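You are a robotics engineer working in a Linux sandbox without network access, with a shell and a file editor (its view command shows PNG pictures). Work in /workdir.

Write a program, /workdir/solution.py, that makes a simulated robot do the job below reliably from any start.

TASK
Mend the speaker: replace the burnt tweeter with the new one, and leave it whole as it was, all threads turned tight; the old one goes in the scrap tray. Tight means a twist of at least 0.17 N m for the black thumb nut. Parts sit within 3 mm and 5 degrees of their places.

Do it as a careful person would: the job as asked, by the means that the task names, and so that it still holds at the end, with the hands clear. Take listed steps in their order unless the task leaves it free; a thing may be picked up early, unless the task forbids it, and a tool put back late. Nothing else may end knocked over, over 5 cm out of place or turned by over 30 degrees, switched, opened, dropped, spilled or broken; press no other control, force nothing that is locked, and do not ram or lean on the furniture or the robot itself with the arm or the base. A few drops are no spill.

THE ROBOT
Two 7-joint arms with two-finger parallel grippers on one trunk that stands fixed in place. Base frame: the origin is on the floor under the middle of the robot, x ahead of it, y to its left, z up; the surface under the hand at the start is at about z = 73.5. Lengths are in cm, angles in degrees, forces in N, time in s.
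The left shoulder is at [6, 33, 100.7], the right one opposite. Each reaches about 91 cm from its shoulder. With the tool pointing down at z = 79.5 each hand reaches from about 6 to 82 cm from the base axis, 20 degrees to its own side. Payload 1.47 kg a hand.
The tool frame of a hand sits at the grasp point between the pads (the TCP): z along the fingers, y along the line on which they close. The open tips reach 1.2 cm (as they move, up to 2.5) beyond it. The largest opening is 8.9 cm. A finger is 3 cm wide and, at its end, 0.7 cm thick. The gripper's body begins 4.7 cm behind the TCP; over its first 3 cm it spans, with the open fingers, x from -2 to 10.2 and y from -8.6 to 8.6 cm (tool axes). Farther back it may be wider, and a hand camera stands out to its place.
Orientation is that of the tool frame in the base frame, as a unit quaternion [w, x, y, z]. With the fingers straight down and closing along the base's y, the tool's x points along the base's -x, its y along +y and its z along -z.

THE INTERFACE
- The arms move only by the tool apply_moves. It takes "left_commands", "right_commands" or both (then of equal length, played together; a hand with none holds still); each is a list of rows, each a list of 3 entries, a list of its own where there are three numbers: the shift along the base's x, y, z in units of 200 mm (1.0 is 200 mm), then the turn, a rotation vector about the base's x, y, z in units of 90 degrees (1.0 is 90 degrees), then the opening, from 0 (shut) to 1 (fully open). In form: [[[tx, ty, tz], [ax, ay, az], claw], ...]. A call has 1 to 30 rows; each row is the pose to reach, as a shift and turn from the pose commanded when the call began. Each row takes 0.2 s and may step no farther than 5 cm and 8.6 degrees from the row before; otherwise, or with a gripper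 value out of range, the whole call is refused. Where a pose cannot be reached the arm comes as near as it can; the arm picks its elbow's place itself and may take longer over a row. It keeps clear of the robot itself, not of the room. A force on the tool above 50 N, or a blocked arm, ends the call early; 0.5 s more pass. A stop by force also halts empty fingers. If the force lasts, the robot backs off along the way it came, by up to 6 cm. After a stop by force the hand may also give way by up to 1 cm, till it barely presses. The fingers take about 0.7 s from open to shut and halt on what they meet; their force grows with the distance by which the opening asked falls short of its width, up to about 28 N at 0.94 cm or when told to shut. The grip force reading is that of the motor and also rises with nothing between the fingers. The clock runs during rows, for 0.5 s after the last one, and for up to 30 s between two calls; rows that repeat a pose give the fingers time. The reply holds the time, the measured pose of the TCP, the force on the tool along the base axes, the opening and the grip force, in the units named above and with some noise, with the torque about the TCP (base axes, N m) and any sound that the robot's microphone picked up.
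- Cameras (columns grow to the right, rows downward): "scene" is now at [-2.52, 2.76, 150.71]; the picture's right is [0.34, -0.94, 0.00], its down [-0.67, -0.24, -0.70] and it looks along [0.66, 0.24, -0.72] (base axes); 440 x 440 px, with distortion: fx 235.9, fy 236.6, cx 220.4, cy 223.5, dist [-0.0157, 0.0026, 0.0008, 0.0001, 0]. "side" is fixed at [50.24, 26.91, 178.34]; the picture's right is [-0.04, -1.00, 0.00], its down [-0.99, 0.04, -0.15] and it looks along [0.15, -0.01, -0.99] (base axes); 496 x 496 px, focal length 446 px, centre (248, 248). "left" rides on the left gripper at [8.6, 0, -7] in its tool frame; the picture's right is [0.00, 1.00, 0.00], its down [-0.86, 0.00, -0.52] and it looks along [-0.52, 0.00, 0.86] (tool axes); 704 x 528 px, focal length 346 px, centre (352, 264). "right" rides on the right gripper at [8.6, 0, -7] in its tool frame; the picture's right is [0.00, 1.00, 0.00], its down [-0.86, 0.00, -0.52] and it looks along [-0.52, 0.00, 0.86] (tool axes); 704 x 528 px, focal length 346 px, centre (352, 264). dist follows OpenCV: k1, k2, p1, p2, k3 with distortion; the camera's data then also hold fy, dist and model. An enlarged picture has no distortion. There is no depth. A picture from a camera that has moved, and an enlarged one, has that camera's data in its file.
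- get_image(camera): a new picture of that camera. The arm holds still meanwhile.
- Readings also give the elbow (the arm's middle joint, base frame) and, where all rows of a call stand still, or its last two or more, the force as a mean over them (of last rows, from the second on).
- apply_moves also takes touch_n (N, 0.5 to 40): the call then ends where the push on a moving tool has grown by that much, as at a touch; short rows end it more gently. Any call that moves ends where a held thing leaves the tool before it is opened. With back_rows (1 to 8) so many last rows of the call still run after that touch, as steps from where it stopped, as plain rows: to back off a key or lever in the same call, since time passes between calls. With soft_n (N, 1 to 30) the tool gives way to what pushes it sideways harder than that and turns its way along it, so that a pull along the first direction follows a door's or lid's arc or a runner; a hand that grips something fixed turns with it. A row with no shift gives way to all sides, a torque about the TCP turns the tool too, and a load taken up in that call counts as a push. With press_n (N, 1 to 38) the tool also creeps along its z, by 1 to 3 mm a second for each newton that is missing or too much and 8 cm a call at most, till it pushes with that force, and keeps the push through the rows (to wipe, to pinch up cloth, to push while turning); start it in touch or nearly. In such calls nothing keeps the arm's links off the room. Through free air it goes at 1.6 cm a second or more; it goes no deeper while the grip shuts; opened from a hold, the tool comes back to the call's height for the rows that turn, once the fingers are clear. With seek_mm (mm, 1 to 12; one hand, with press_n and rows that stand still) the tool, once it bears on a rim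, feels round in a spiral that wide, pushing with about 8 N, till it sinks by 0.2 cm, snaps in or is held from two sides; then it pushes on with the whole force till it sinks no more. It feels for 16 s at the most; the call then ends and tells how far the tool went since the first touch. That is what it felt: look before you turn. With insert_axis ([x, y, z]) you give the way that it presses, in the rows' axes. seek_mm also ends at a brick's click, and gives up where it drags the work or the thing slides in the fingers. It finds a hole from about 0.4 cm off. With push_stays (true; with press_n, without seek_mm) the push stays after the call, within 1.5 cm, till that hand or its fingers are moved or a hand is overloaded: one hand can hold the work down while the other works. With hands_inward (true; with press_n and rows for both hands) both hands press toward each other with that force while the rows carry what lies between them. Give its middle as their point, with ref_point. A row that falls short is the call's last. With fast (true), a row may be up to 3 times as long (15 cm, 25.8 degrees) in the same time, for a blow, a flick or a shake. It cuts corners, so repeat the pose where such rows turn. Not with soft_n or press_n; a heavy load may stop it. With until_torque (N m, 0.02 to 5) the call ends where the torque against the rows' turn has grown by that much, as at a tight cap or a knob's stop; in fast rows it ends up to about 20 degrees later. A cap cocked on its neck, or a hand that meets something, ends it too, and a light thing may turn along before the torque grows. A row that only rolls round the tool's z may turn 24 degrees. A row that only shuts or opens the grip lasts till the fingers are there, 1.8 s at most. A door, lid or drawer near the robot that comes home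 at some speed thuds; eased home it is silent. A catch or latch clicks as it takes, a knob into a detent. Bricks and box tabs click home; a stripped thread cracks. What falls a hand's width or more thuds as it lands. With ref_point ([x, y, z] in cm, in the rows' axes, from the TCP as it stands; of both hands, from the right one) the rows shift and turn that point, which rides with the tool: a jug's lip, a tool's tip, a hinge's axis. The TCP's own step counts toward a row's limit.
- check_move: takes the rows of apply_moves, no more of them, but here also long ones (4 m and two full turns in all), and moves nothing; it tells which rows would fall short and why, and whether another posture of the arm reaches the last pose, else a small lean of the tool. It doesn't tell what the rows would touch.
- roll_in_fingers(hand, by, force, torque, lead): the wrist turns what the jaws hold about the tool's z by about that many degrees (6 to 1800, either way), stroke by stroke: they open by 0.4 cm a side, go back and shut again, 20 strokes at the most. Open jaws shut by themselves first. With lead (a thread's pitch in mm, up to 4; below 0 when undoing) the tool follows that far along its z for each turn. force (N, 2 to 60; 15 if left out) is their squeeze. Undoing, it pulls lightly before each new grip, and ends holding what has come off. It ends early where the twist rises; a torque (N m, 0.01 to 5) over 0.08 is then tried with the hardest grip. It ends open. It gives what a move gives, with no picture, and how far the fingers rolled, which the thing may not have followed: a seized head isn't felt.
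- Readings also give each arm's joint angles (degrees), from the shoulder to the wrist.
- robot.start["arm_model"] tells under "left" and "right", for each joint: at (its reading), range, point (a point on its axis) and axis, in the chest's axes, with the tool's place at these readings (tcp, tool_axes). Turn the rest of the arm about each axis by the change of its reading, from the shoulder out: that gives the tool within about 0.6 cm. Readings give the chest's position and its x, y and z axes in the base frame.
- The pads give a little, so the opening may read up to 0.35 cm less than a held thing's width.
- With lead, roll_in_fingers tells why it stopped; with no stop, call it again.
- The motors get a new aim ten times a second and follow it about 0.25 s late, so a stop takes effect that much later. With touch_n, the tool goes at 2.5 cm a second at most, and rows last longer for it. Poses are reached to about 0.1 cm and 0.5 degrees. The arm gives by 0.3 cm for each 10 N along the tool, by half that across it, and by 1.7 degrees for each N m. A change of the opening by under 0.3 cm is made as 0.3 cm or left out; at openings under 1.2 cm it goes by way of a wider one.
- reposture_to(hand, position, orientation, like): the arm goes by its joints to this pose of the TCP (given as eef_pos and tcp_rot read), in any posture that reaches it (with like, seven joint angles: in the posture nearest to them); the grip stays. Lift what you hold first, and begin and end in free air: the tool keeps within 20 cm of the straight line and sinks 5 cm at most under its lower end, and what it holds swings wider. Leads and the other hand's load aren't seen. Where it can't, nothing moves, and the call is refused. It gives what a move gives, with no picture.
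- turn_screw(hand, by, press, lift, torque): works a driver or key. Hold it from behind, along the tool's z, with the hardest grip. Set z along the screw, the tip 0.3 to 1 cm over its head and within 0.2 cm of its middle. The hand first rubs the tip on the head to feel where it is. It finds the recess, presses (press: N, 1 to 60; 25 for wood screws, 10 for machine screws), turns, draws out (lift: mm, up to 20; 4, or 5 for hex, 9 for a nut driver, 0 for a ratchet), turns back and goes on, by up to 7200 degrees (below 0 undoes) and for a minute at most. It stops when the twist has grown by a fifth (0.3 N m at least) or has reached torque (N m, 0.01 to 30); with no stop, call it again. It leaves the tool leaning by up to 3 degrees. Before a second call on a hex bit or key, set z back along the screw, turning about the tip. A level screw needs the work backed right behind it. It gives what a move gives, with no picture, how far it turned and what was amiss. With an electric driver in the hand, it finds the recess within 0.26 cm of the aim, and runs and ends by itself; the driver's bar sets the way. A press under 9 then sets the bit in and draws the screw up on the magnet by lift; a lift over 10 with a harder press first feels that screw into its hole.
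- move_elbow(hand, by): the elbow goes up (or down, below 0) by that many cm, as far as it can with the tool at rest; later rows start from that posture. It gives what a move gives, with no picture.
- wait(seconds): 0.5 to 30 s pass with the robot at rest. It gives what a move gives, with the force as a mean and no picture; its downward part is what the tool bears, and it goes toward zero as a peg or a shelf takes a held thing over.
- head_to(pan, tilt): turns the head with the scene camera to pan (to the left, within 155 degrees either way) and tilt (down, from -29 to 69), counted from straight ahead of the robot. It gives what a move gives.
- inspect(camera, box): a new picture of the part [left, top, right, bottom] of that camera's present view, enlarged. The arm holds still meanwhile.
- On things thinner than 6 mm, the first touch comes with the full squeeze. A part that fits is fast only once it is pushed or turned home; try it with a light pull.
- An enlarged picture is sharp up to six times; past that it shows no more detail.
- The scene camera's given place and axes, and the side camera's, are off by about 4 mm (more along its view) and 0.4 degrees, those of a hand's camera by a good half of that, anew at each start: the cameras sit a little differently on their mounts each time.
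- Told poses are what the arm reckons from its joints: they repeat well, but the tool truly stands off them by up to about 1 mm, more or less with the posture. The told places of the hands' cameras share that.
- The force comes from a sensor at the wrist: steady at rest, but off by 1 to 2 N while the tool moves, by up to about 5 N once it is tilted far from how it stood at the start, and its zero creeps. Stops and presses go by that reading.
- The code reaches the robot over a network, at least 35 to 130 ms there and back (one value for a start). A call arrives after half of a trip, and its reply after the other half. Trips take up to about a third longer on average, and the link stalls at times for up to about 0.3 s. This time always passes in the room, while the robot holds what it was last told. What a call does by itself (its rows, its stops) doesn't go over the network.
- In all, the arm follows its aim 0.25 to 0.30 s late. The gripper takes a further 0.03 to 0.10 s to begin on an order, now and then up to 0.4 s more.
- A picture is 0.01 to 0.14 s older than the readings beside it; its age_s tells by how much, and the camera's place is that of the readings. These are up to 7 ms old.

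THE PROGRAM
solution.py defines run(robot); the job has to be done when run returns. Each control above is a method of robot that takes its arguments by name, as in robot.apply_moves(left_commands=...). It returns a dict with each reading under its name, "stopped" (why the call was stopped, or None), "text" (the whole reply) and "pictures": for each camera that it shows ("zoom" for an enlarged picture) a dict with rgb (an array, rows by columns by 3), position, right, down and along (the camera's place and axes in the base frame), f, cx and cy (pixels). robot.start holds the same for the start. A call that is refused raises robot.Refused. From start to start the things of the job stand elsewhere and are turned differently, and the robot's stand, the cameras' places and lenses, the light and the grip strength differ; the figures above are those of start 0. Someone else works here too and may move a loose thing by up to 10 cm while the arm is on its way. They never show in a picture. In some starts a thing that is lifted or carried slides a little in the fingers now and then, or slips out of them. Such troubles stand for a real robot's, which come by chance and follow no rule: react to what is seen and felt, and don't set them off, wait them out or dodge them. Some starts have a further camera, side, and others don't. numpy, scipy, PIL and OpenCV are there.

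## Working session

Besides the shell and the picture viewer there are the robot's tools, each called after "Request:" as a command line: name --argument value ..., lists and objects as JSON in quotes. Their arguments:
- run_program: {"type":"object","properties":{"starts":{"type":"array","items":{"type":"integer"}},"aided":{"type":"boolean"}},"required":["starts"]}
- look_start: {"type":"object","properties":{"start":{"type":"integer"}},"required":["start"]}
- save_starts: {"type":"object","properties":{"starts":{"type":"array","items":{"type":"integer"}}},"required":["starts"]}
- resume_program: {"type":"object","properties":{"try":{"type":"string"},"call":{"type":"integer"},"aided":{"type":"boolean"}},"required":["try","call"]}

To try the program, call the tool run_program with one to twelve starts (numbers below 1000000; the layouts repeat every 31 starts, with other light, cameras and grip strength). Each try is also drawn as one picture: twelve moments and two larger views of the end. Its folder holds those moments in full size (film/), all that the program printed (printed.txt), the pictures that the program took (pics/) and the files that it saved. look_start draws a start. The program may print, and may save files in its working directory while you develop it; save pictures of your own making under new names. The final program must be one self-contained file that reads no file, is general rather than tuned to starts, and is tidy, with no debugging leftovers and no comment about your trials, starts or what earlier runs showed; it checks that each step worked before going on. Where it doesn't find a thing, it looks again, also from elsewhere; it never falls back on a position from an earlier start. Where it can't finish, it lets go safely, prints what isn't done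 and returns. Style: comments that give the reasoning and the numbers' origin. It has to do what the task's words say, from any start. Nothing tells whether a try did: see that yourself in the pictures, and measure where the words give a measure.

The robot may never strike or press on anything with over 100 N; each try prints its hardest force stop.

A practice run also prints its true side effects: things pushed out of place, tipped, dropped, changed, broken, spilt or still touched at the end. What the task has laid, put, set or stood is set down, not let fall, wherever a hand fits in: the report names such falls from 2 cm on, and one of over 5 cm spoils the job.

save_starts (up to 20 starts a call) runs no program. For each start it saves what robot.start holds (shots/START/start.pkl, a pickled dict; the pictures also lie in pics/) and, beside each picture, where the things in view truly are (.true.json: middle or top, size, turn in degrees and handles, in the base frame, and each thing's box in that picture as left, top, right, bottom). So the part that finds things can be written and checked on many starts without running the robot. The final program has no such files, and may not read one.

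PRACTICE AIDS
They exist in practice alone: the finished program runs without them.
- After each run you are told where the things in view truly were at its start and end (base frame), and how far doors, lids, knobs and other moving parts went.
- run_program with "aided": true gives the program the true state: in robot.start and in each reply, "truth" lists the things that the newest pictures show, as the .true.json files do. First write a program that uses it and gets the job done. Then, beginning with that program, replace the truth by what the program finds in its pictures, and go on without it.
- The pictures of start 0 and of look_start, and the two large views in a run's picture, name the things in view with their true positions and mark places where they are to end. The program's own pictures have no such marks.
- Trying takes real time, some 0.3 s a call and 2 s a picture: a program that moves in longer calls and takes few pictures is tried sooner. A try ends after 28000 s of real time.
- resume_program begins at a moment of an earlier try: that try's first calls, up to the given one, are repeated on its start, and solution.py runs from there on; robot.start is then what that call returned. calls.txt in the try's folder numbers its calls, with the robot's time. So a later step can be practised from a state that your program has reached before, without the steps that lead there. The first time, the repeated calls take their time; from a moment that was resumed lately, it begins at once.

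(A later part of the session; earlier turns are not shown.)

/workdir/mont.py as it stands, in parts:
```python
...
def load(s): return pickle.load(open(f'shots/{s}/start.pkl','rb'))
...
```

View /workdir/pics/m_side.png

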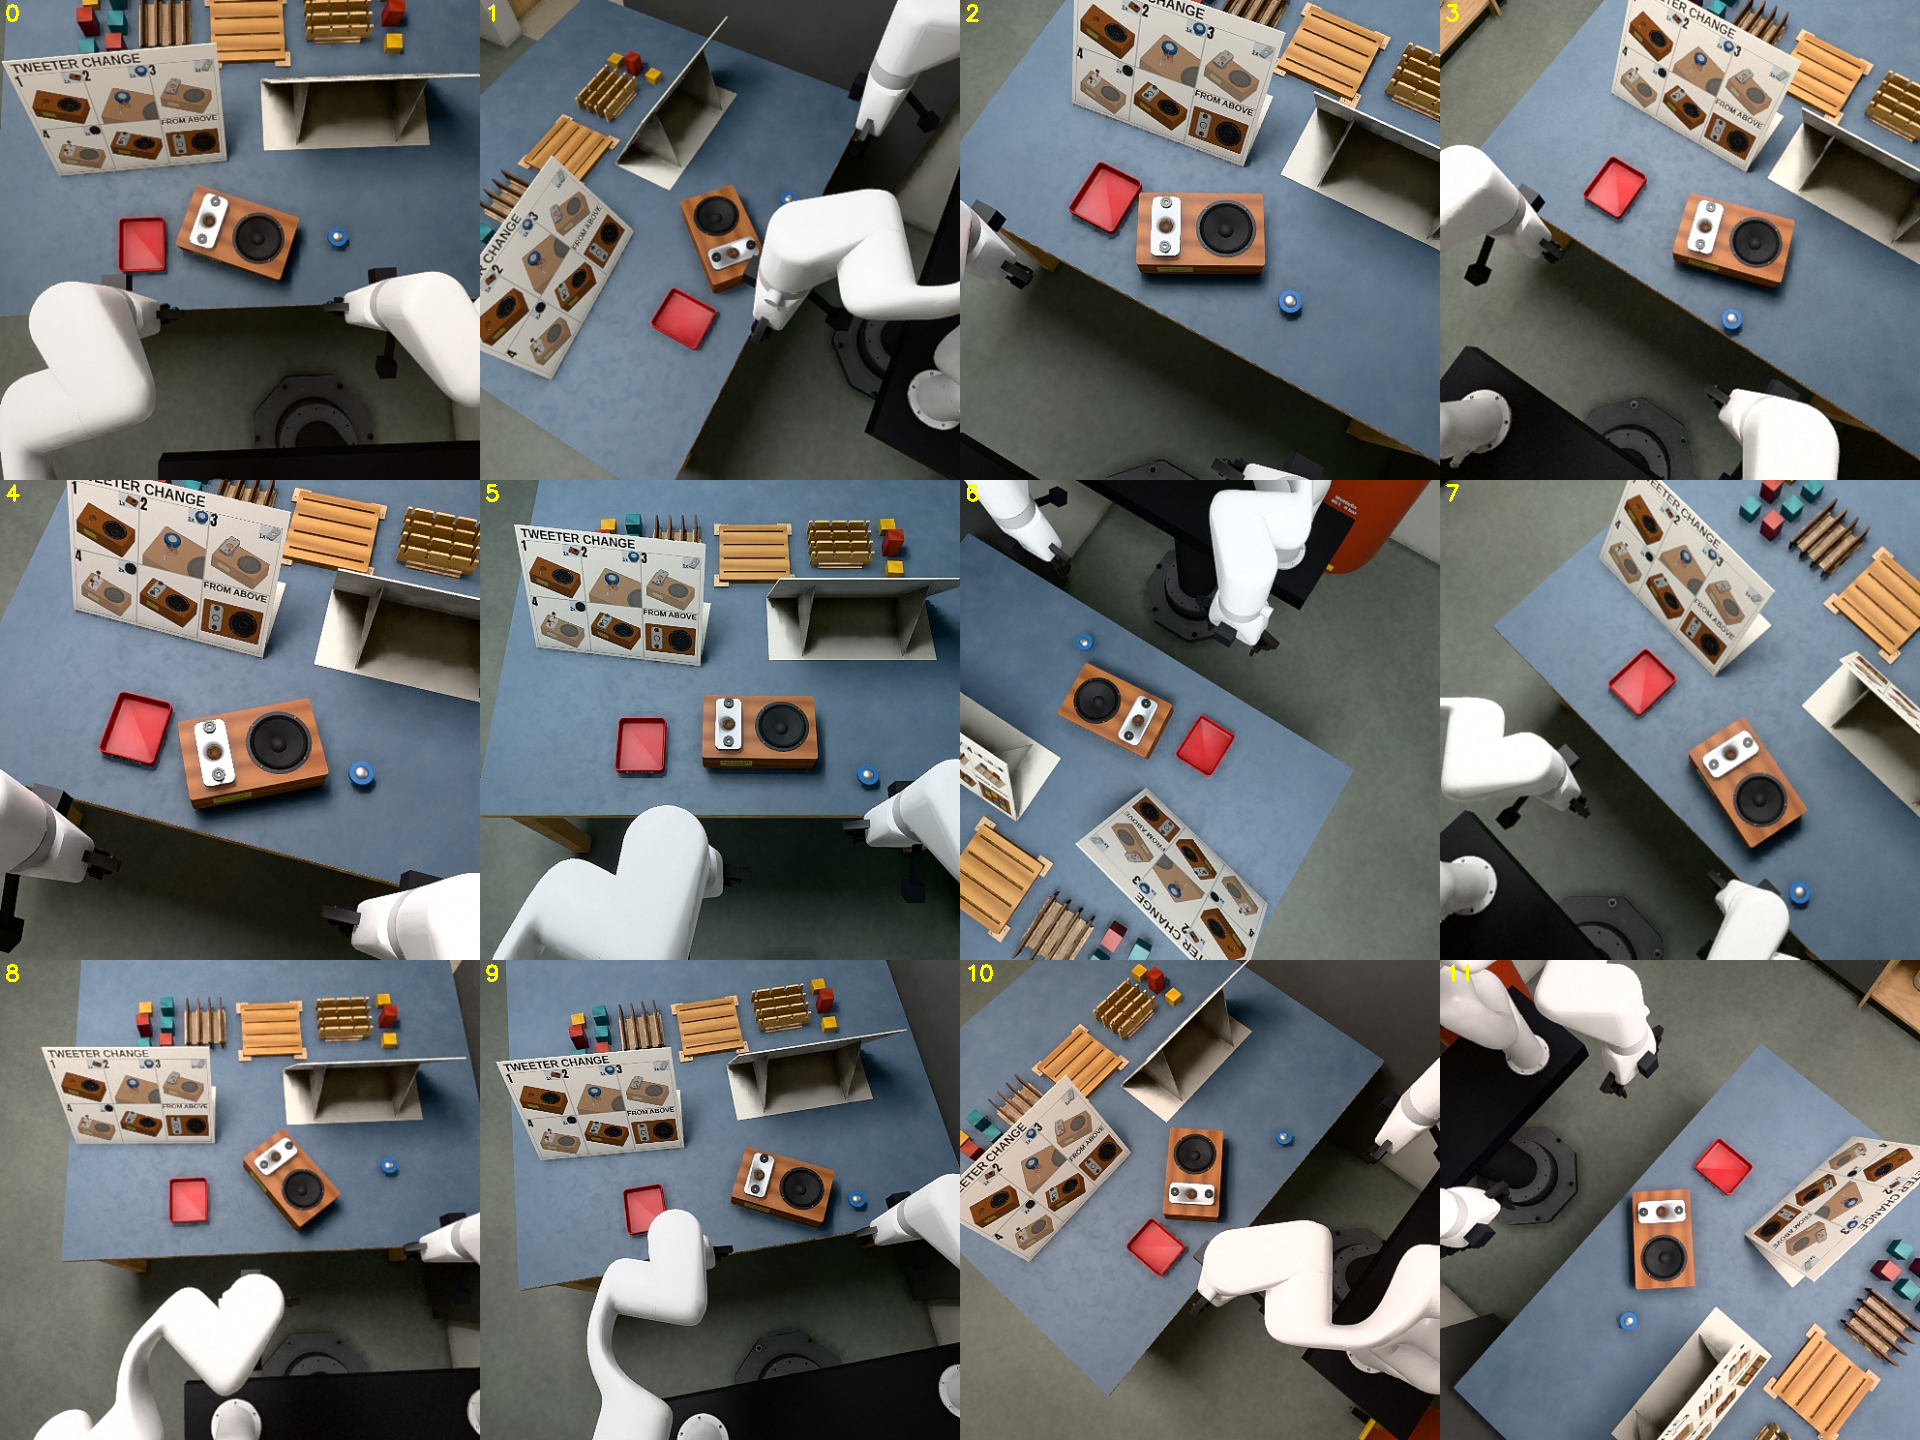

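View /workdir/pics/m_left.png

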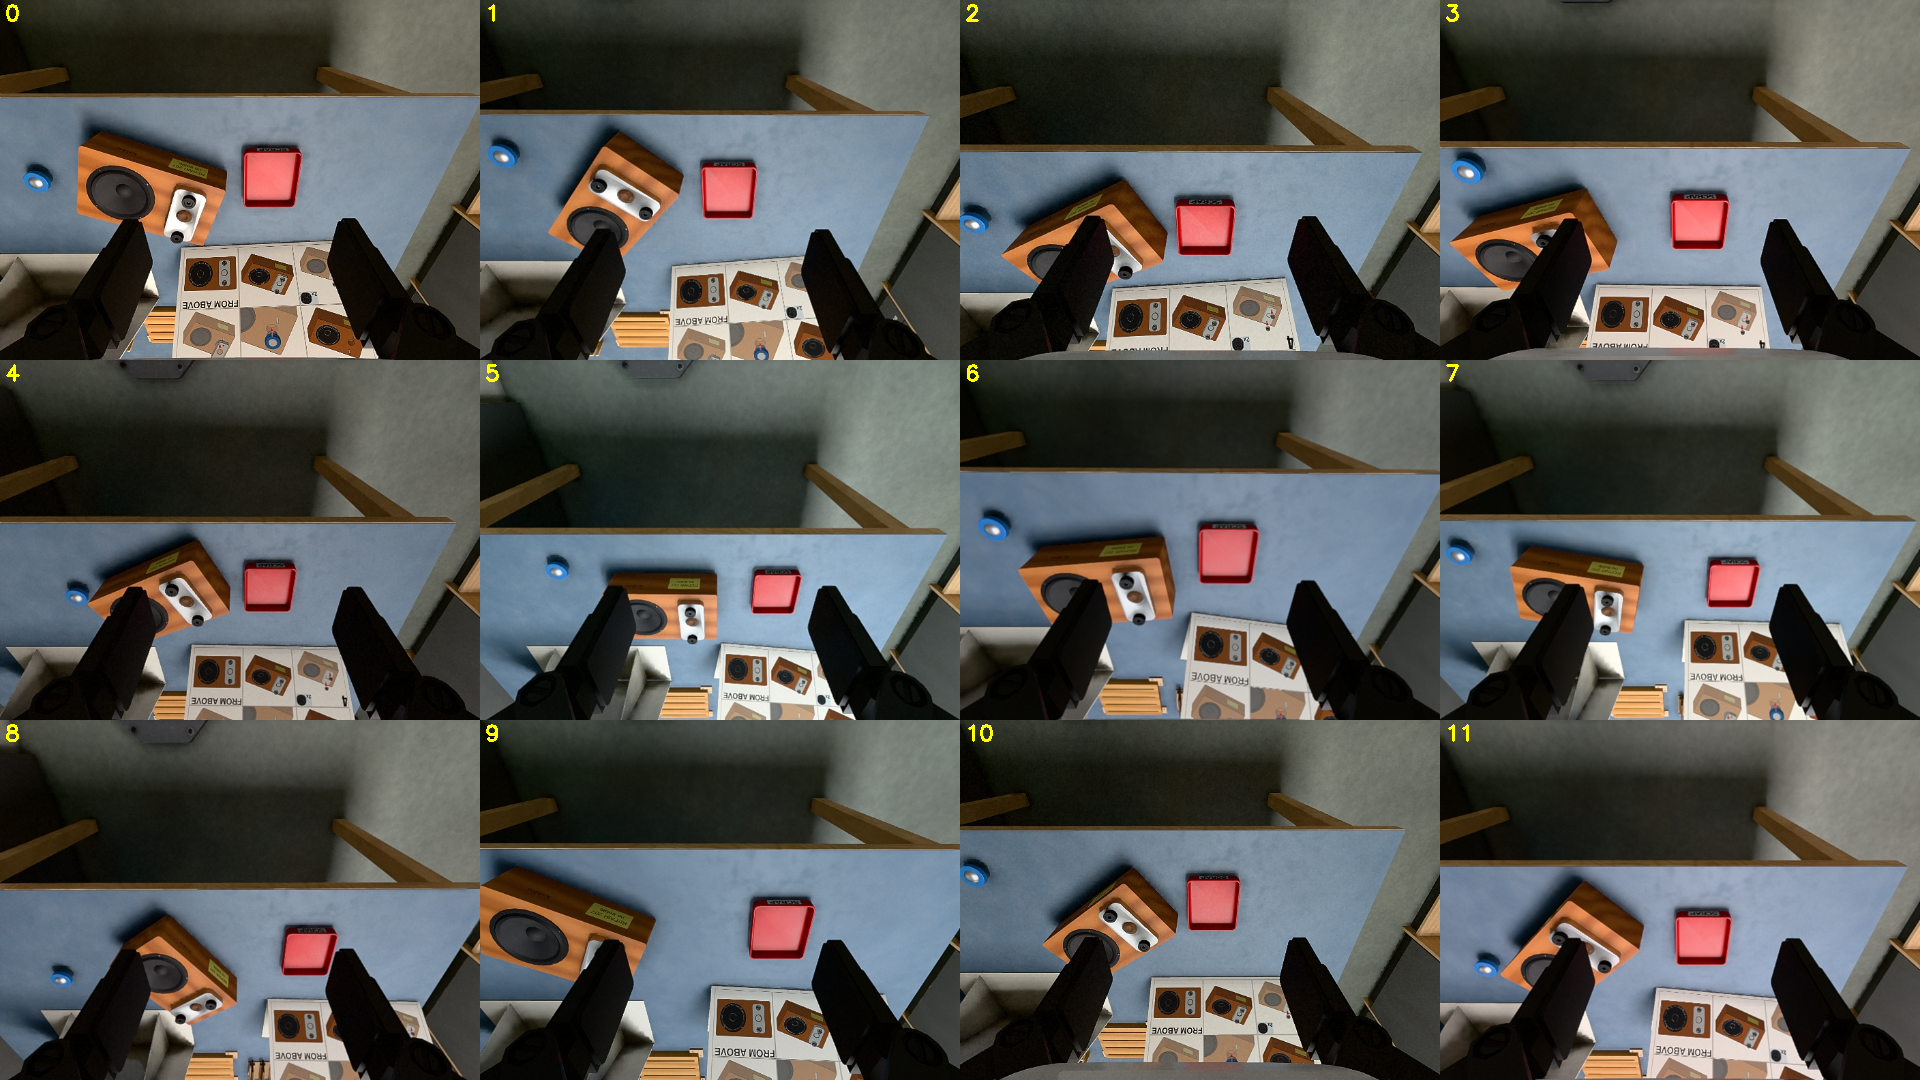

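```bash
cd /workdir; python3 - <<'E'
import pickle,numpy as np
from scipy.spatial.transform import Rotation as R
for s in range(40):
    d=pickle.load(open(f'shots/{s}/start.pkl','rb'))
    out=[]
    for h in ['left','right']:
        p=d['pictures'][h]; q=d[h+'_tcp_rot']; r=R.from_quat(q[1:]+q[:1])
        out.append((np.round(r.inv().apply(p['position']-np.array(d[h+'_eef_pos'])),2).tolist(),np.round(r.inv().apply(p['along']),3).tolist(),p['f'],p['cx'],p['cy'],p['rgb'].shape[:2],p.get('dist')))
    print(s,out[0],d['left_tcp_rot'],d['left_joint angles'],d['right_joint angles'],d['left_width'])
E
cat > solution.py <<'E'
import numpy as np
from scipy.spatial.transform import Rotation as R
def rot(q): return R.from_quat([q[1],q[2],q[3],q[0]])
def down(yaw): return R.from_euler('z',yaw,degrees=True)*R.from_quat([0,1,0,0])
class B:
    def __init__(s,robot): s.r=robot; s.last=robot.start
    def go(s,h,p,o,op=1.0,**kw):
        p0=np.array(s.last[h+'_eef_pos']); r0=rot(s.last[h+'_tcp_rot'])
        d=np.array(p)-p0; rv=(o*r0.inv()).as_rotvec(degrees=True)
        n=int(max(1,np.ceil(np.linalg.norm(d)/4),np.ceil(np.linalg.norm(rv)/8)))
        rows=[[list(d*(i+1)/n/20),list(rv*(i+1)/n/90),op] for i in range(n)]
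        s.last=s.r.apply_moves(**{h+'_commands':rows},**kw)
        print(s.last['text'], list(s.last['pictures']))
        return s.last
def run(robot):
    b=B(robot)
    print(robot.start.keys())
    print(robot.start.get('truth'))
    robot.inspect(camera='side',box=[0,40,240,190])
    robot.inspect(camera='side',box=[170,180,320,300])
    robot.inspect(camera='scene',box=[150,120,260,185])
    b.go('left',[69.7,32.8,95],down(0))
    r=robot.get_image(camera='left')
    print(r['text'])
    r=robot.inspect(camera='left',box=[250,150,450,300])
    print(r['text'], {k:v for k,v in r['pictures']['zoom'].items() if k!='rgb'}, r['pictures']['zoom']['rgb'].shape)
    b.go('left',[69.7,32.8,88],down(0))
    robot.get_image(camera='left')
    b.go('left',[69.7,32.8,88],down(69))
    robot.get_image(camera='left')
    b.go('right',[66,2.5,82],down(0))
    robot.get_image(camera='right')
    b.go('right',[60,2.5,78],down(0))
    robot.get_image(camera='right')
    robot.get_image(camera='scene')
    robot.get_image(camera='side')
E
```

```text
0 ([8.51, -0.12, -6.94], [-0.517, 0.001, 0.856], 345.6, 352.0, 264.0, (528, 704), None) [0.0, 0.001, 1.0, 0.0] [-28.9, -6.0, 14.8, 102.9, 1.5, 82.9, 165.6] [36.3, 20.7, 6.0, 79.9, -2.2, 79.5, -137.7] 8.88
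1 ([8.73, 0.03, -6.91], [-0.518, 0.001, 0.855], 345.6, 352.0, 264.0, (528, 704), None) [0.001, 0.002, 1.0, -0.001] [-79.9, -22.3, 54.4, 107.2, 18.2, 86.4, 151.1] [32.7, 11.3, 9.2, 81.5, -1.8, 87.3, -138.2] 8.88
2 ([8.5, -0.15, -6.94], [-0.517, 0.0, 0.856], 345.6, 352.0, 264.0, (528, 704), None) [0.0, 0.001, 1.0, 0.0] [-84.2, -24.1, 59.6, 117.7, 21.2, 76.0, 147.5] [36.1, -10.1, 3.5, 112.1, 0.6, 78.1, -140.5] 8.87
3 ([8.51, 0.08, -6.94], [-0.517, -0.0, 0.856], 345.6, 352.0, 264.0, (528, 704), None) [-0.001, 0.002, 1.0, 0.001] [66.5, -42.9, -51.1, 124.6, -32.1, 86.4, -153.6] [47.7, -17.0, -10.1, 115.8, -2.9, 80.8, -141.5] 8.87
4 ([8.68, -0.11, -6.92], [-0.517, -0.0, 0.856], 345.6, 352.0, 264.0, (528, 704), None) [0.0, 0.0, 1.0, 0.0] [76.9, -57.0, -43.8, 123.5, -36.3, 101.8, -139.1] [35.6, -10.6, 3.5, 108.9, 0.7, 81.6, -141.0] 8.87
5 ([8.49, 0.08, -6.93], [-0.516, 0.001, 0.856], 345.6, 352.0, 264.0, (528, 704), None) [0.0, 0.0, 1.0, -0.001] [47.1, -31.5, -24.4, 118.6, -12.4, 90.5, -154.2] [29.3, 1.5, 5.4, 107.4, -0.1, 71.1, -145.3] 8.89
6 ([8.68, -0.06, -6.94], [-0.516, 0.001, 0.856], 345.6, 352.0, 264.0, (528, 704), None) [0.0, 0.001, 1.0, 0.0] [-84.1, -28.7, 60.5, 112.0, 24.8, 83.7, 150.1] [10.0, 19.4, 27.9, 80.9, -9.1, 81.9, -142.1] 8.88
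7 ([8.49, 0.09, -6.99], [-0.518, 0.001, 0.855], 345.6, 352.0, 264.0, (528, 704), None) [0.002, -0.001, 1.0, -0.001] [82.4, -52.0, -41.7, 121.1, -32.4, 100.5, -132.9] [30.4, -4.8, 0.1, 108.1, 0.0, 76.7, -149.5] 8.87
8 ([8.51, -0.14, -6.95], [-0.517, -0.001, 0.856], 345.6, 352.0, 264.0, (528, 704), None) [0.0, 0.0, 1.0, 0.0] [79.6, -55.3, -41.2, 125.5, -33.4, 99.9, -133.4] [30.6, -4.4, 0.1, 108.8, 0.0, 75.5, -149.2] 8.88
9 ([8.41, -0.03, -6.91], [-0.516, -0.001, 0.856], 345.6, 352.0, 264.0, (528, 704), None) [0.002, -0.002, 1.0, 0.0] [53.9, -21.4, -39.7, 120.7, -14.0, 76.3, -160.2] [44.3, -8.5, -15.5, 117.6, -2.4, 70.7, -150.2] 8.88
10 ([8.62, -0.15, -6.89], [-0.518, 0.0, 0.855], 345.6, 352.0, 264.0, (528, 704), None) [0.0, 0.0, 1.0, 0.0] [-94.0, -21.9, 61.0, 101.3, 19.1, 89.7, 145.1] [43.5, 2.4, 4.4, 96.7, -0.2, 80.9, -132.1] 8.88
11 ([8.56, 0.1, -6.95], [-0.519, 0.0, 0.855], 345.6, 352.0, 264.0, (528, 704), None) [0.0, 0.0, 1.0, 0.0] [-63.0, -19.3, 45.1, 114.9, 13.8, 79.3, 157.8] [26.7, 7.1, 12.7, 89.9, -1.7, 83.2, -140.5] 8.88
12 ([8.57, -0.15, -6.91], [-0.518, 0.001, 0.856], 345.6, 352.0, 264.0, (528, 704), None) [0.0, 0.001, 1.0, 0.0] [-82.9, -21.9, 52.8, 112.2, 17.5, 81.7, 145.2] [36.0, -8.6, 4.3, 105.7, 0.6, 82.8, -139.8] 8.89
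13 ([8.45, 0.13, -6.92], [-0.517, 0.001, 0.856], 345.6, 352.0, 264.0, (528, 704), None) [0.0, 0.0, 1.0, 0.0] [-79.9, -20.8, 59.4, 109.3, 18.0, 82.1, 155.3] [37.1, -11.6, 1.5, 107.3, 0.3, 84.2, -141.5] 8.88
14 ([8.42, 0.05, -6.91], [-0.518, -0.0, 0.855], 345.6, 352.0, 264.0, (528, 704), None) [0.001, 0.0, 1.0, 0.0] [-63.0, -41.2, 43.3, 129.5, 27.1, 83.7, 149.2] [4.9, 9.5, 24.9, 93.3, -4.1, 78.1, -149.7] 8.9
15 ([8.63, 0.1, -6.95], [-0.517, -0.003, 0.856], 345.6, 352.0, 264.0, (528, 704), None) [0.0, 0.0, 1.0, 0.0] [52.1, -31.1, -27.7, 119.8, -13.8, 88.3, -151.7] [28.1, 4.8, 9.0, 104.4, -0.8, 70.9, -142.6] 8.88
16 ([8.7, 0.05, -6.92], [-0.517, 0.002, 0.856], 345.6, 352.0, 264.0, (528, 704), None) [0.003, -0.002, 1.0, 0.0] [74.5, -51.2, -37.6, 121.1, -29.3, 101.6, -137.5] [27.6, 6.3, 11.1, 95.5, -1.2, 78.3, -141.2] 8.88
17 ([8.62, 0.08, -6.94], [-0.517, 0.001, 0.856], 345.6, 352.0, 264.0, (528, 704), None) [-0.001, 0.002, 1.0, 0.002] [74.3, -45.7, -42.4, 127.7, -28.9, 89.8, -138.1] [38.3, -11.7, 0.4, 108.6, 0.1, 83.2, -141.3] 8.88
18 ([8.51, 0.1, -6.93], [-0.517, -0.0, 0.856], 345.6, 352.0, 264.0, (528, 704), None) [0.0, 0.001, 1.0, 0.0] [62.0, -44.4, -37.5, 122.1, -25.4, 95.2, -149.3] [26.1, -4.6, 4.2, 111.2, 0.3, 73.4, -149.7] 8.88
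19 ([8.72, 0.02, -6.93], [-0.517, -0.0, 0.856], 345.6, 352.0, 264.0, (528, 704), None) [-0.001, 0.001, 1.0, 0.0] [67.5, -27.6, -53.5, 116.4, -22.1, 81.6, -159.3] [28.8, -5.4, 1.0, 113.8, 0.1, 71.6, -150.2] 8.88
20 ([8.51, -0.12, -6.89], [-0.515, -0.0, 0.857], 345.6, 352.0, 264.0, (528, 704), None) [0.0, 0.0, 1.0, 0.0] [53.0, -30.3, -30.0, 129.0, -14.9, 78.2, -150.4] [27.1, 2.9, 8.6, 107.0, -0.5, 70.2, -144.1] 8.88
21 ([8.67, -0.07, -6.91], [-0.519, -0.001, 0.855], 345.6, 352.0, 264.0, (528, 704), None) [-0.001, 0.0, 1.0, 0.0] [65.2, -42.1, -37.0, 126.3, -23.7, 89.7, -143.8] [35.5, -10.3, 3.8, 109.7, 0.7, 80.5, -140.8] 8.88
22 ([8.73, 0.03, -6.91], [-0.518, 0.0, 0.856], 345.6, 352.0, 264.0, (528, 704), None) [0.0, 0.0, 1.0, 0.0] [-84.3, -21.2, 61.5, 119.2, 19.4, 72.2, 149.4] [36.3, -9.8, 3.5, 111.0, 0.6, 78.7, -140.3] 8.87
23 ([8.66, 0.11, -6.94], [-0.518, 0.001, 0.855], 345.6, 352.0, 264.0, (528, 704), None) [0.001, 0.0, 1.0, 0.0] [82.4, -43.8, -45.9, 122.8, -29.9, 90.7, -134.7] [35.7, -6.7, -6.4, 114.3, -0.8, 72.3, -150.4] 8.88
24 ([8.68, -0.11, -6.94], [-0.518, 0.0, 0.856], 345.6, 352.0, 264.0, (528, 704), None) [0.0, 0.0, 1.0, 0.0] [85.2, -36.8, -47.1, 115.8, -26.0, 91.0, -136.0] [44.1, -8.2, -14.9, 115.0, -2.2, 72.9, -150.0] 8.87
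25 ([8.66, 0.11, -6.95], [-0.517, 0.002, 0.856], 345.6, 352.0, 264.0, (528, 704), None) [0.002, 0.001, 1.0, -0.002] [81.8, -43.7, -46.6, 124.9, -30.2, 88.4, -134.8] [47.0, -17.4, -9.7, 112.6, -2.9, 84.5, -141.9] 8.88
26 ([8.49, 0.1, -6.96], [-0.518, -0.002, 0.856], 345.6, 352.0, 264.0, (528, 704), None) [0.001, 0.0, 1.0, 0.0] [-56.0, -26.2, 47.9, 124.4, 19.9, 74.8, 163.4] [41.7, -7.4, -12.0, 110.8, -1.6, 76.4, -149.9] 8.88
27 ([8.47, 0.14, -6.9], [-0.518, -0.001, 0.855], 345.6, 352.0, 264.0, (528, 704), None) [0.0, 0.0, 1.0, 0.0] [73.6, -41.7, -41.6, 124.7, -26.3, 89.1, -139.5] [39.2, -6.4, 2.8, 105.4, 0.3, 81.0, -138.0] 8.89
28 ([8.59, 0.15, -6.93], [-0.517, 0.001, 0.856], 345.6, 352.0, 264.0, (528, 704), None) [0.0, 0.0, 1.0, 0.0] [72.6, -49.0, -37.3, 120.7, -27.7, 100.5, -139.4] [24.7, 6.1, 13.6, 102.9, -1.5, 71.2, -141.3] 8.88
29 ([8.48, -0.13, -6.92], [-0.516, -0.0, 0.857], 345.6, 352.0, 264.0, (528, 704), None) [0.0, 0.001, 1.0, 0.001] [-63.0, -40.1, 37.9, 121.6, 23.3, 91.8, 148.4] [26.7, 5.8, 11.5, 90.8, -1.2, 83.6, -141.7] 8.88
30 ([8.52, 0.12, -6.94], [-0.518, -0.001, 0.856], 345.6, 352.0, 264.0, (528, 704), None) [0.0, 0.0, 1.0, 0.0] [46.7, -33.1, -31.2, 124.2, -16.5, 85.2, -158.7] [28.0, 6.0, 10.3, 94.6, -1.0, 79.6, -141.6] 8.88
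31 ([8.44, 0.01, -6.97], [-0.516, 0.001, 0.857], 345.6, 352.0, 264.0, (528, 704), None) [0.001, 0.0, 1.0, 0.0] [-46.2, -26.5, 18.9, 124.1, 8.4, 81.1, 149.4] [27.6, 7.2, 11.8, 90.0, -1.5, 82.9, -140.5] 8.88
32 ([8.52, -0.14, -6.92], [-0.517, 0.0, 0.856], 345.6, 352.0, 264.0, (528, 704), None) [0.0, 0.001, 1.0, 0.0] [-27.4, -15.4, 5.5, 125.6, 1.6, 69.7, 157.4] [37.3, -9.1, 2.9, 107.6, 0.4, 81.5, -139.9] 8.88
33 ([8.46, -0.06, -6.96], [-0.518, 0.001, 0.855], 345.6, 352.0, 264.0, (528, 704), None) [0.0, 0.001, 1.0, 0.0] [-47.2, -23.3, 33.1, 129.1, 13.2, 71.2, 159.2] [35.9, -10.0, 3.5, 108.2, 0.7, 82.0, -140.6] 8.89
34 ([8.43, -0.08, -6.9], [-0.516, 0.0, 0.857], 345.6, 352.0, 264.0, (528, 704), None) [0.001, 0.0, 1.0, 0.0] [82.0, -45.6, -45.4, 123.5, -30.7, 91.8, -134.3] [25.4, -3.9, 5.4, 111.8, 0.4, 72.2, -149.3] 8.88
35 ([8.53, 0.12, -6.97], [-0.517, -0.001, 0.856], 345.6, 352.0, 264.0, (528, 704), None) [-0.001, 0.0, 1.0, 0.0] [-31.4, -21.2, 14.1, 119.4, 5.1, 81.3, 160.9] [7.1, 9.3, 25.9, 95.1, -4.2, 76.5, -146.2] 8.89
36 ([8.55, -0.13, -6.95], [-0.518, -0.0, 0.855], 345.6, 352.0, 264.0, (528, 704), None) [0.0, -0.001, 1.0, 0.001] [66.7, -37.0, -38.2, 125.4, -22.0, 85.7, -143.6] [4.9, 11.8, 26.7, 87.3, -5.5, 82.1, -148.2] 8.88
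37 ([8.66, -0.09, -6.98], [-0.518, 0.001, 0.855], 345.6, 352.0, 264.0, (528, 704), None) [0.0, 0.001, 1.0, 0.0] [-28.5, -25.7, 16.2, 122.9, 7.0, 81.9, 165.1] [30.5, 10.4, 11.2, 85.7, -2.0, 84.1, -138.2] 8.87
38 ([8.69, 0.07, -6.9], [-0.518, -0.0, 0.856], 345.6, 352.0, 264.0, (528, 704), None) [0.0, 0.0, 1.0, 0.0] [66.4, -32.8, -51.4, 126.2, -25.7, 77.1, -153.9] [28.1, -2.2, 4.0, 107.0, 0.1, 75.3, -147.9] 8.88
39 ([8.42, -0.1, -6.94], [-0.518, -0.0, 0.855], 345.6, 352.0, 264.0, (528, 704), None) [0.001, -0.001, 1.0, 0.0] [82.8, -46.7, -44.1, 120.8, -30.7, 95.5, -134.1] [37.0, -6.9, -7.8, 114.4, -1.0, 72.7, -150.3] 8.88
```

Request:
run_program --starts '[0]' --aided true

```text
start 0: the program ran to its end; ended at 13 s after 16 calls; force stops 0; side effects: none; picture: runs/003_start0/film.png
truly, at the start (base frame, cm): cherry wall speaker middle [67.3, 26.4, 78.3], turned -111.0 degrees; new tweeter middle [66.0, 2.5, 75.1], turned 76.0 degrees; aluminium face plate middle [69.7, 32.8, 81.7], turned -111.0 degrees; black thumb nut middle [65.5, 34.4, 83.1], turned -111.0 degrees; black thumb nut middle [73.9, 31.2, 83.1], turned -111.0 degrees; burnt tweeter middle [69.7, 32.8, 80.8], turned -111.0 degrees; scrap top [66.0, 49.5, 73.9], turned -90.0 degrees; scrap tray middle [66.0, 49.5, 74.7], turned -90.0 degrees
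truly, at the end (base frame, cm): cherry wall speaker middle [67.3, 26.4, 78.3], turned -111.0 degrees; new tweeter middle [66.0, 2.5, 75.1], turned 76.0 degrees; aluminium face plate middle [69.7, 32.8, 81.7], turned -111.0 degrees; black thumb nut middle [65.5, 34.4, 83.1], turned -111.0 degrees; black thumb nut middle [73.9, 31.2, 83.1], turned -111.0 degrees; burnt tweeter middle [69.7, 32.8, 80.8], turned -111.0 degrees; scrap top [66.0, 49.5, 73.9], turned -90.0 degrees; scrap tray middle [66.0, 49.5, 74.7], turned -90.0 degrees; leaflet middle [95.0, 49.9, 86.8], turned -87.0 degrees; leaflet middle [98.6, -2.0, 86.8], turned 90.0 degrees
.7, 45.7] []
clock: 7.7
left_eef_pos: [69.66, 32.86, 87.82]
left_tcp_rot: [0.0, -0.234, 0.972, 0.0]
left_contact_force: [0.0, 0.1, -0.1]
left_ft_torque: [-0.01, -0.02, 0.0]
left_width: 8.88
left_grip_force: 0.0
left_joint angles: [43.1, 77.4, -92.8, 74.1, 78.6, 96.1, 175.2]
left_elbow: [30.4, 17.29, 107.31]
left hand out of reach, approached as far as the arm can: row 4 (row 4: joint 7 at its end (1 is at the shoulder); short by 0.0 cm and 4.0 degrees)
right_eef_pos: [49.75, 4.98, 102.94]
right_tcp_rot: [0.0, 0.0, 1.0, 0.0]
right_contact_force: [-0.1, 0.2, -0.1]
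right_ft_torque: [-0.03, -0.02, 0.01]
right_width: 8.88
right_grip_force: 0.0
right_joint angles: [36.2, 20.7, 6.1, 79.9, -2.2, 79.5, -137.7]
right_elbow: [18.01, -23.5, 126.31]
left joints allow a turn about the tool's z of: [360.0, 0.0]
chest position: [-0.02, 0.01, 100.69]
chest axes: [[1.0, 0.0, 0.0], [0.0, 1.0, 0.0], [0.0, 0.0, 1.0]]
head pan, tilt: [19.7, 45.7] []
clock: 10.6
left_eef_pos: [69.65, 32.86, 87.82]
left_tcp_rot: [0.0, -0.234, 0.972, 0.0]
left_contact_force: [0.0, 0.2, 0.1]
left_ft_torque: [-0.02, 0.0, 0.0]
left_width: 8.88
left_grip_force: 0.0
left_joint angles: [43.1, 77.4, -92.8, 74.1, 78.6, 96.1, 175.2]
left_elbow: [30.4, 17.29, 107.31]
right_eef_pos: [66.0, 2.55, 82.1]
right_tcp_rot: [0.0, 0.0, 1.0, 0.0]
right_contact_force: [-0.2, 0.0, 0.1]
right_ft_torque: [0.01, -0.03, 0.0]
right_width: 8.88
right_grip_force: 0.1
right_joint angles: [28.2, 57.1, 4.7, 54.7, -4.3, 68.3, -147.6]
right_elbow: [30.0, -19.6, 112.2]
right joints allow a turn about the tool's z of: [340.0, -30.0]
chest position: [-0.02, 0.01, 100.69]
chest axes: [[1.0, 0.0, 0.0], [0.0, 1.0, 0.0], [0.0, 0.0, 1.0]]
head pan, tilt: [19.7, 45.7] []
clock: 12.6
left_eef_pos: [69.65, 32.87, 87.82]
left_tcp_rot: [0.0, -0.234, 0.972, 0.0]
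left_contact_force: [-0.1, 0.2, 0.0]
left_ft_torque: [-0.03, -0.01, 0.0]
left_width: 8.88
left_grip_force: 0.1
left_joint angles: [43.1, 77.4, -92.8, 74.1, 78.6, 96.1, 175.2]
left_elbow: [30.4, 17.29, 107.31]
right_eef_pos: [60.02, 2.46, 77.89]
right_tcp_rot: [0.0, 0.0, 1.0, 0.0]
right_contact_force: [-0.1, 0.3, -0.1]
right_ft_torque: [-0.04, -0.03, 0.0]
right_width: 8.88
right_grip_force: 0.2
right_joint angles: [30.9, 46.9, 3.3, 80.0, -3.0, 53.2, -145.0]
right_elbow: [27.31, -19.89, 116.91]
right joints allow a turn about the tool's z of: [350.0, -50.0]
chest position: [-0.02, 0.01, 100.69]
chest axes: [[1.0, 0.0, 0.0], [0.0, 1.0, 0.0], [0.0, 0.0, 1.0]]
head pan, tilt: [19.7, 45.7] []
```

```bash
cd /workdir; ls -R runs/003_start0; cat runs/003_start0/calls.txt; grep -v -E "^(right|left|chest|head)" runs/003_start0/printed.txt | cut -c1-600; cat runs/003_start0/pics/*zoom*.json
```

```text
runs/003_start0:
calls.txt
film
film.png
pics
printed.txt
solution.py

runs/003_start0/film:
00_0s.png
01_0s.png
02_5s.png
03_5s.png
04_5s.png
05_11s.png
06_11s.png
07_13s.png
08_13s.png
09_13s.png
10_13s.png
11_13s.png

runs/003_start0/pics:
000_left.json
000_left.png
000_right.json
000_right.png
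000_scene.json
000_scene.png
000_side.json
000_side.png
001_zoom.json
001_zoom.png
002_zoom.json
002_zoom.png
003_zoom.json
003_zoom.png
005_left.json
005_left.png
006_zoom.json
006_zoom.png
009_left.json
009_left.png
011_left.json
011_left.png
014_right.json
014_right.png
016_right.json
016_right.png
017_scene.json
017_scene.png
018_side.json
018_side.png
1 0.1 s inspect
2 0.2 s inspect
3 0.3 s inspect
4 3.2 s apply_moves
5 3.3 s get_image
6 3.4 s inspect
7 5.2 s apply_moves
8 5.3 s get_image
9 7.7 s apply_moves
10 7.8 s get_image
11 10.6 s apply_moves
12 10.7 s get_image
13 12.6 s apply_moves
14 12.7 s get_image
15 12.7 s get_image
16 12.8 s get_image
dict_keys(['stopped', 'text', 'clock', 'left_eef_pos', 'left_tcp_rot', 'left_contact_force', 'left_ft_torque', 'left_width', 'left_grip_force', 'left_joint angles', 'left_elbow', 'right_eef_pos', 'right_tcp_rot', 'right_contact_force', 'right_ft_torque', 'right_width', 'right_grip_force', 'right_joint angles', 'right_elbow', 'chest position', 'chest axes', 'head pan, tilt', 'truth', 'pictures', 'arm_model'])
[{'name': 'cherry wall speaker', 'centre': [67.3, 26.4, 78.3], 'size': [25.0, 15.0, 9.7], 'yaw': -111.0, 'tilt': 0, 'foot_top_z': [73.5, 83.2]}, {'name': 'new tweeter', 'centre': [66.0, 2.5, 75.1], 'size': [4.6, 4.6, 3.2], 'yaw': 76.0, 'tilt': 0, 'foot_top_z': [73.5, 76.7]}, {'name': 'aluminium face plate', 'centre': [69.7, 32.8, 81.7], 'size': [5.6, 12.0, 1.4], 'yaw': -111.0, 'tilt': 0, 'foot_top_z': [81.0, 82.4]}, {'name': 'black thumb nut', 'centre': [65.5, 34.4, 83.1], 'size': [2.4, 2.4, 1.4], 'yaw': -111.0, 'tilt': 0, 'foot_top_z': [82.4, 83.8]}, {'name': 'black thumb nut', 'centre': [73.
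clock: 3.2
taken
3.52 times; it has an f, cx and cy of its own {'position': array([ 61.2 ,  32.81, 102.08]), 'right': array([ 9.e-04,  1.e+00, -4.e-04]), 'down': array([ 8.563e-01, -6.000e-04,  5.165e-01]), 'along': array([ 0.5165, -0.0009, -0.8563]), 'f': 1216.6, 'cx': 359.0, 'cy': 401.3, 'age_s': 0.02} (528, 704, 3)
clock: 5.2
clock: 7.7
clock: 10.6
clock: 12.6
{"position": [50.24, 26.91, 178.34], "right": [-0.0393, -0.9992, 0.0], "down": [-0.9879, 0.0388, -0.1502], "along": [0.1501, -0.0059, -0.9887], "f": 921.3, "cx": 512.5, "cy": 512.5, "age_s": 0.048}{"position": [50.24, 26.91, 178.34], "right": [-0.0393, -0.9992, 0.0], "down": [-0.9879, 0.0388, -0.1502], "along": [0.1501, -0.0059, -0.9887], "f": 1474.1, "cx": 257.9, "cy": 274.5, "age_s": 0.082}{"position": [-2.52, 2.76, 150.71], "right": [0.3378, -0.9412, 0.0], "down": [-0.674, -0.2419, -0.698], "along": [0.657, 0.2358, -0.7161], "f": 938.7, "cx": 281.5, "cy": 502.9, "age_s": 0.021}{"position": [61.2, 32.81, 102.08], "right": [0.0009, 1.0, -0.0004], "down": [0.8563, -0.0006, 0.5165], "along": [0.5165, -0.0009, -0.8563], "f": 1216.6, "cx": 359.0, "cy": 401.3, "age_s": 0.02}
```

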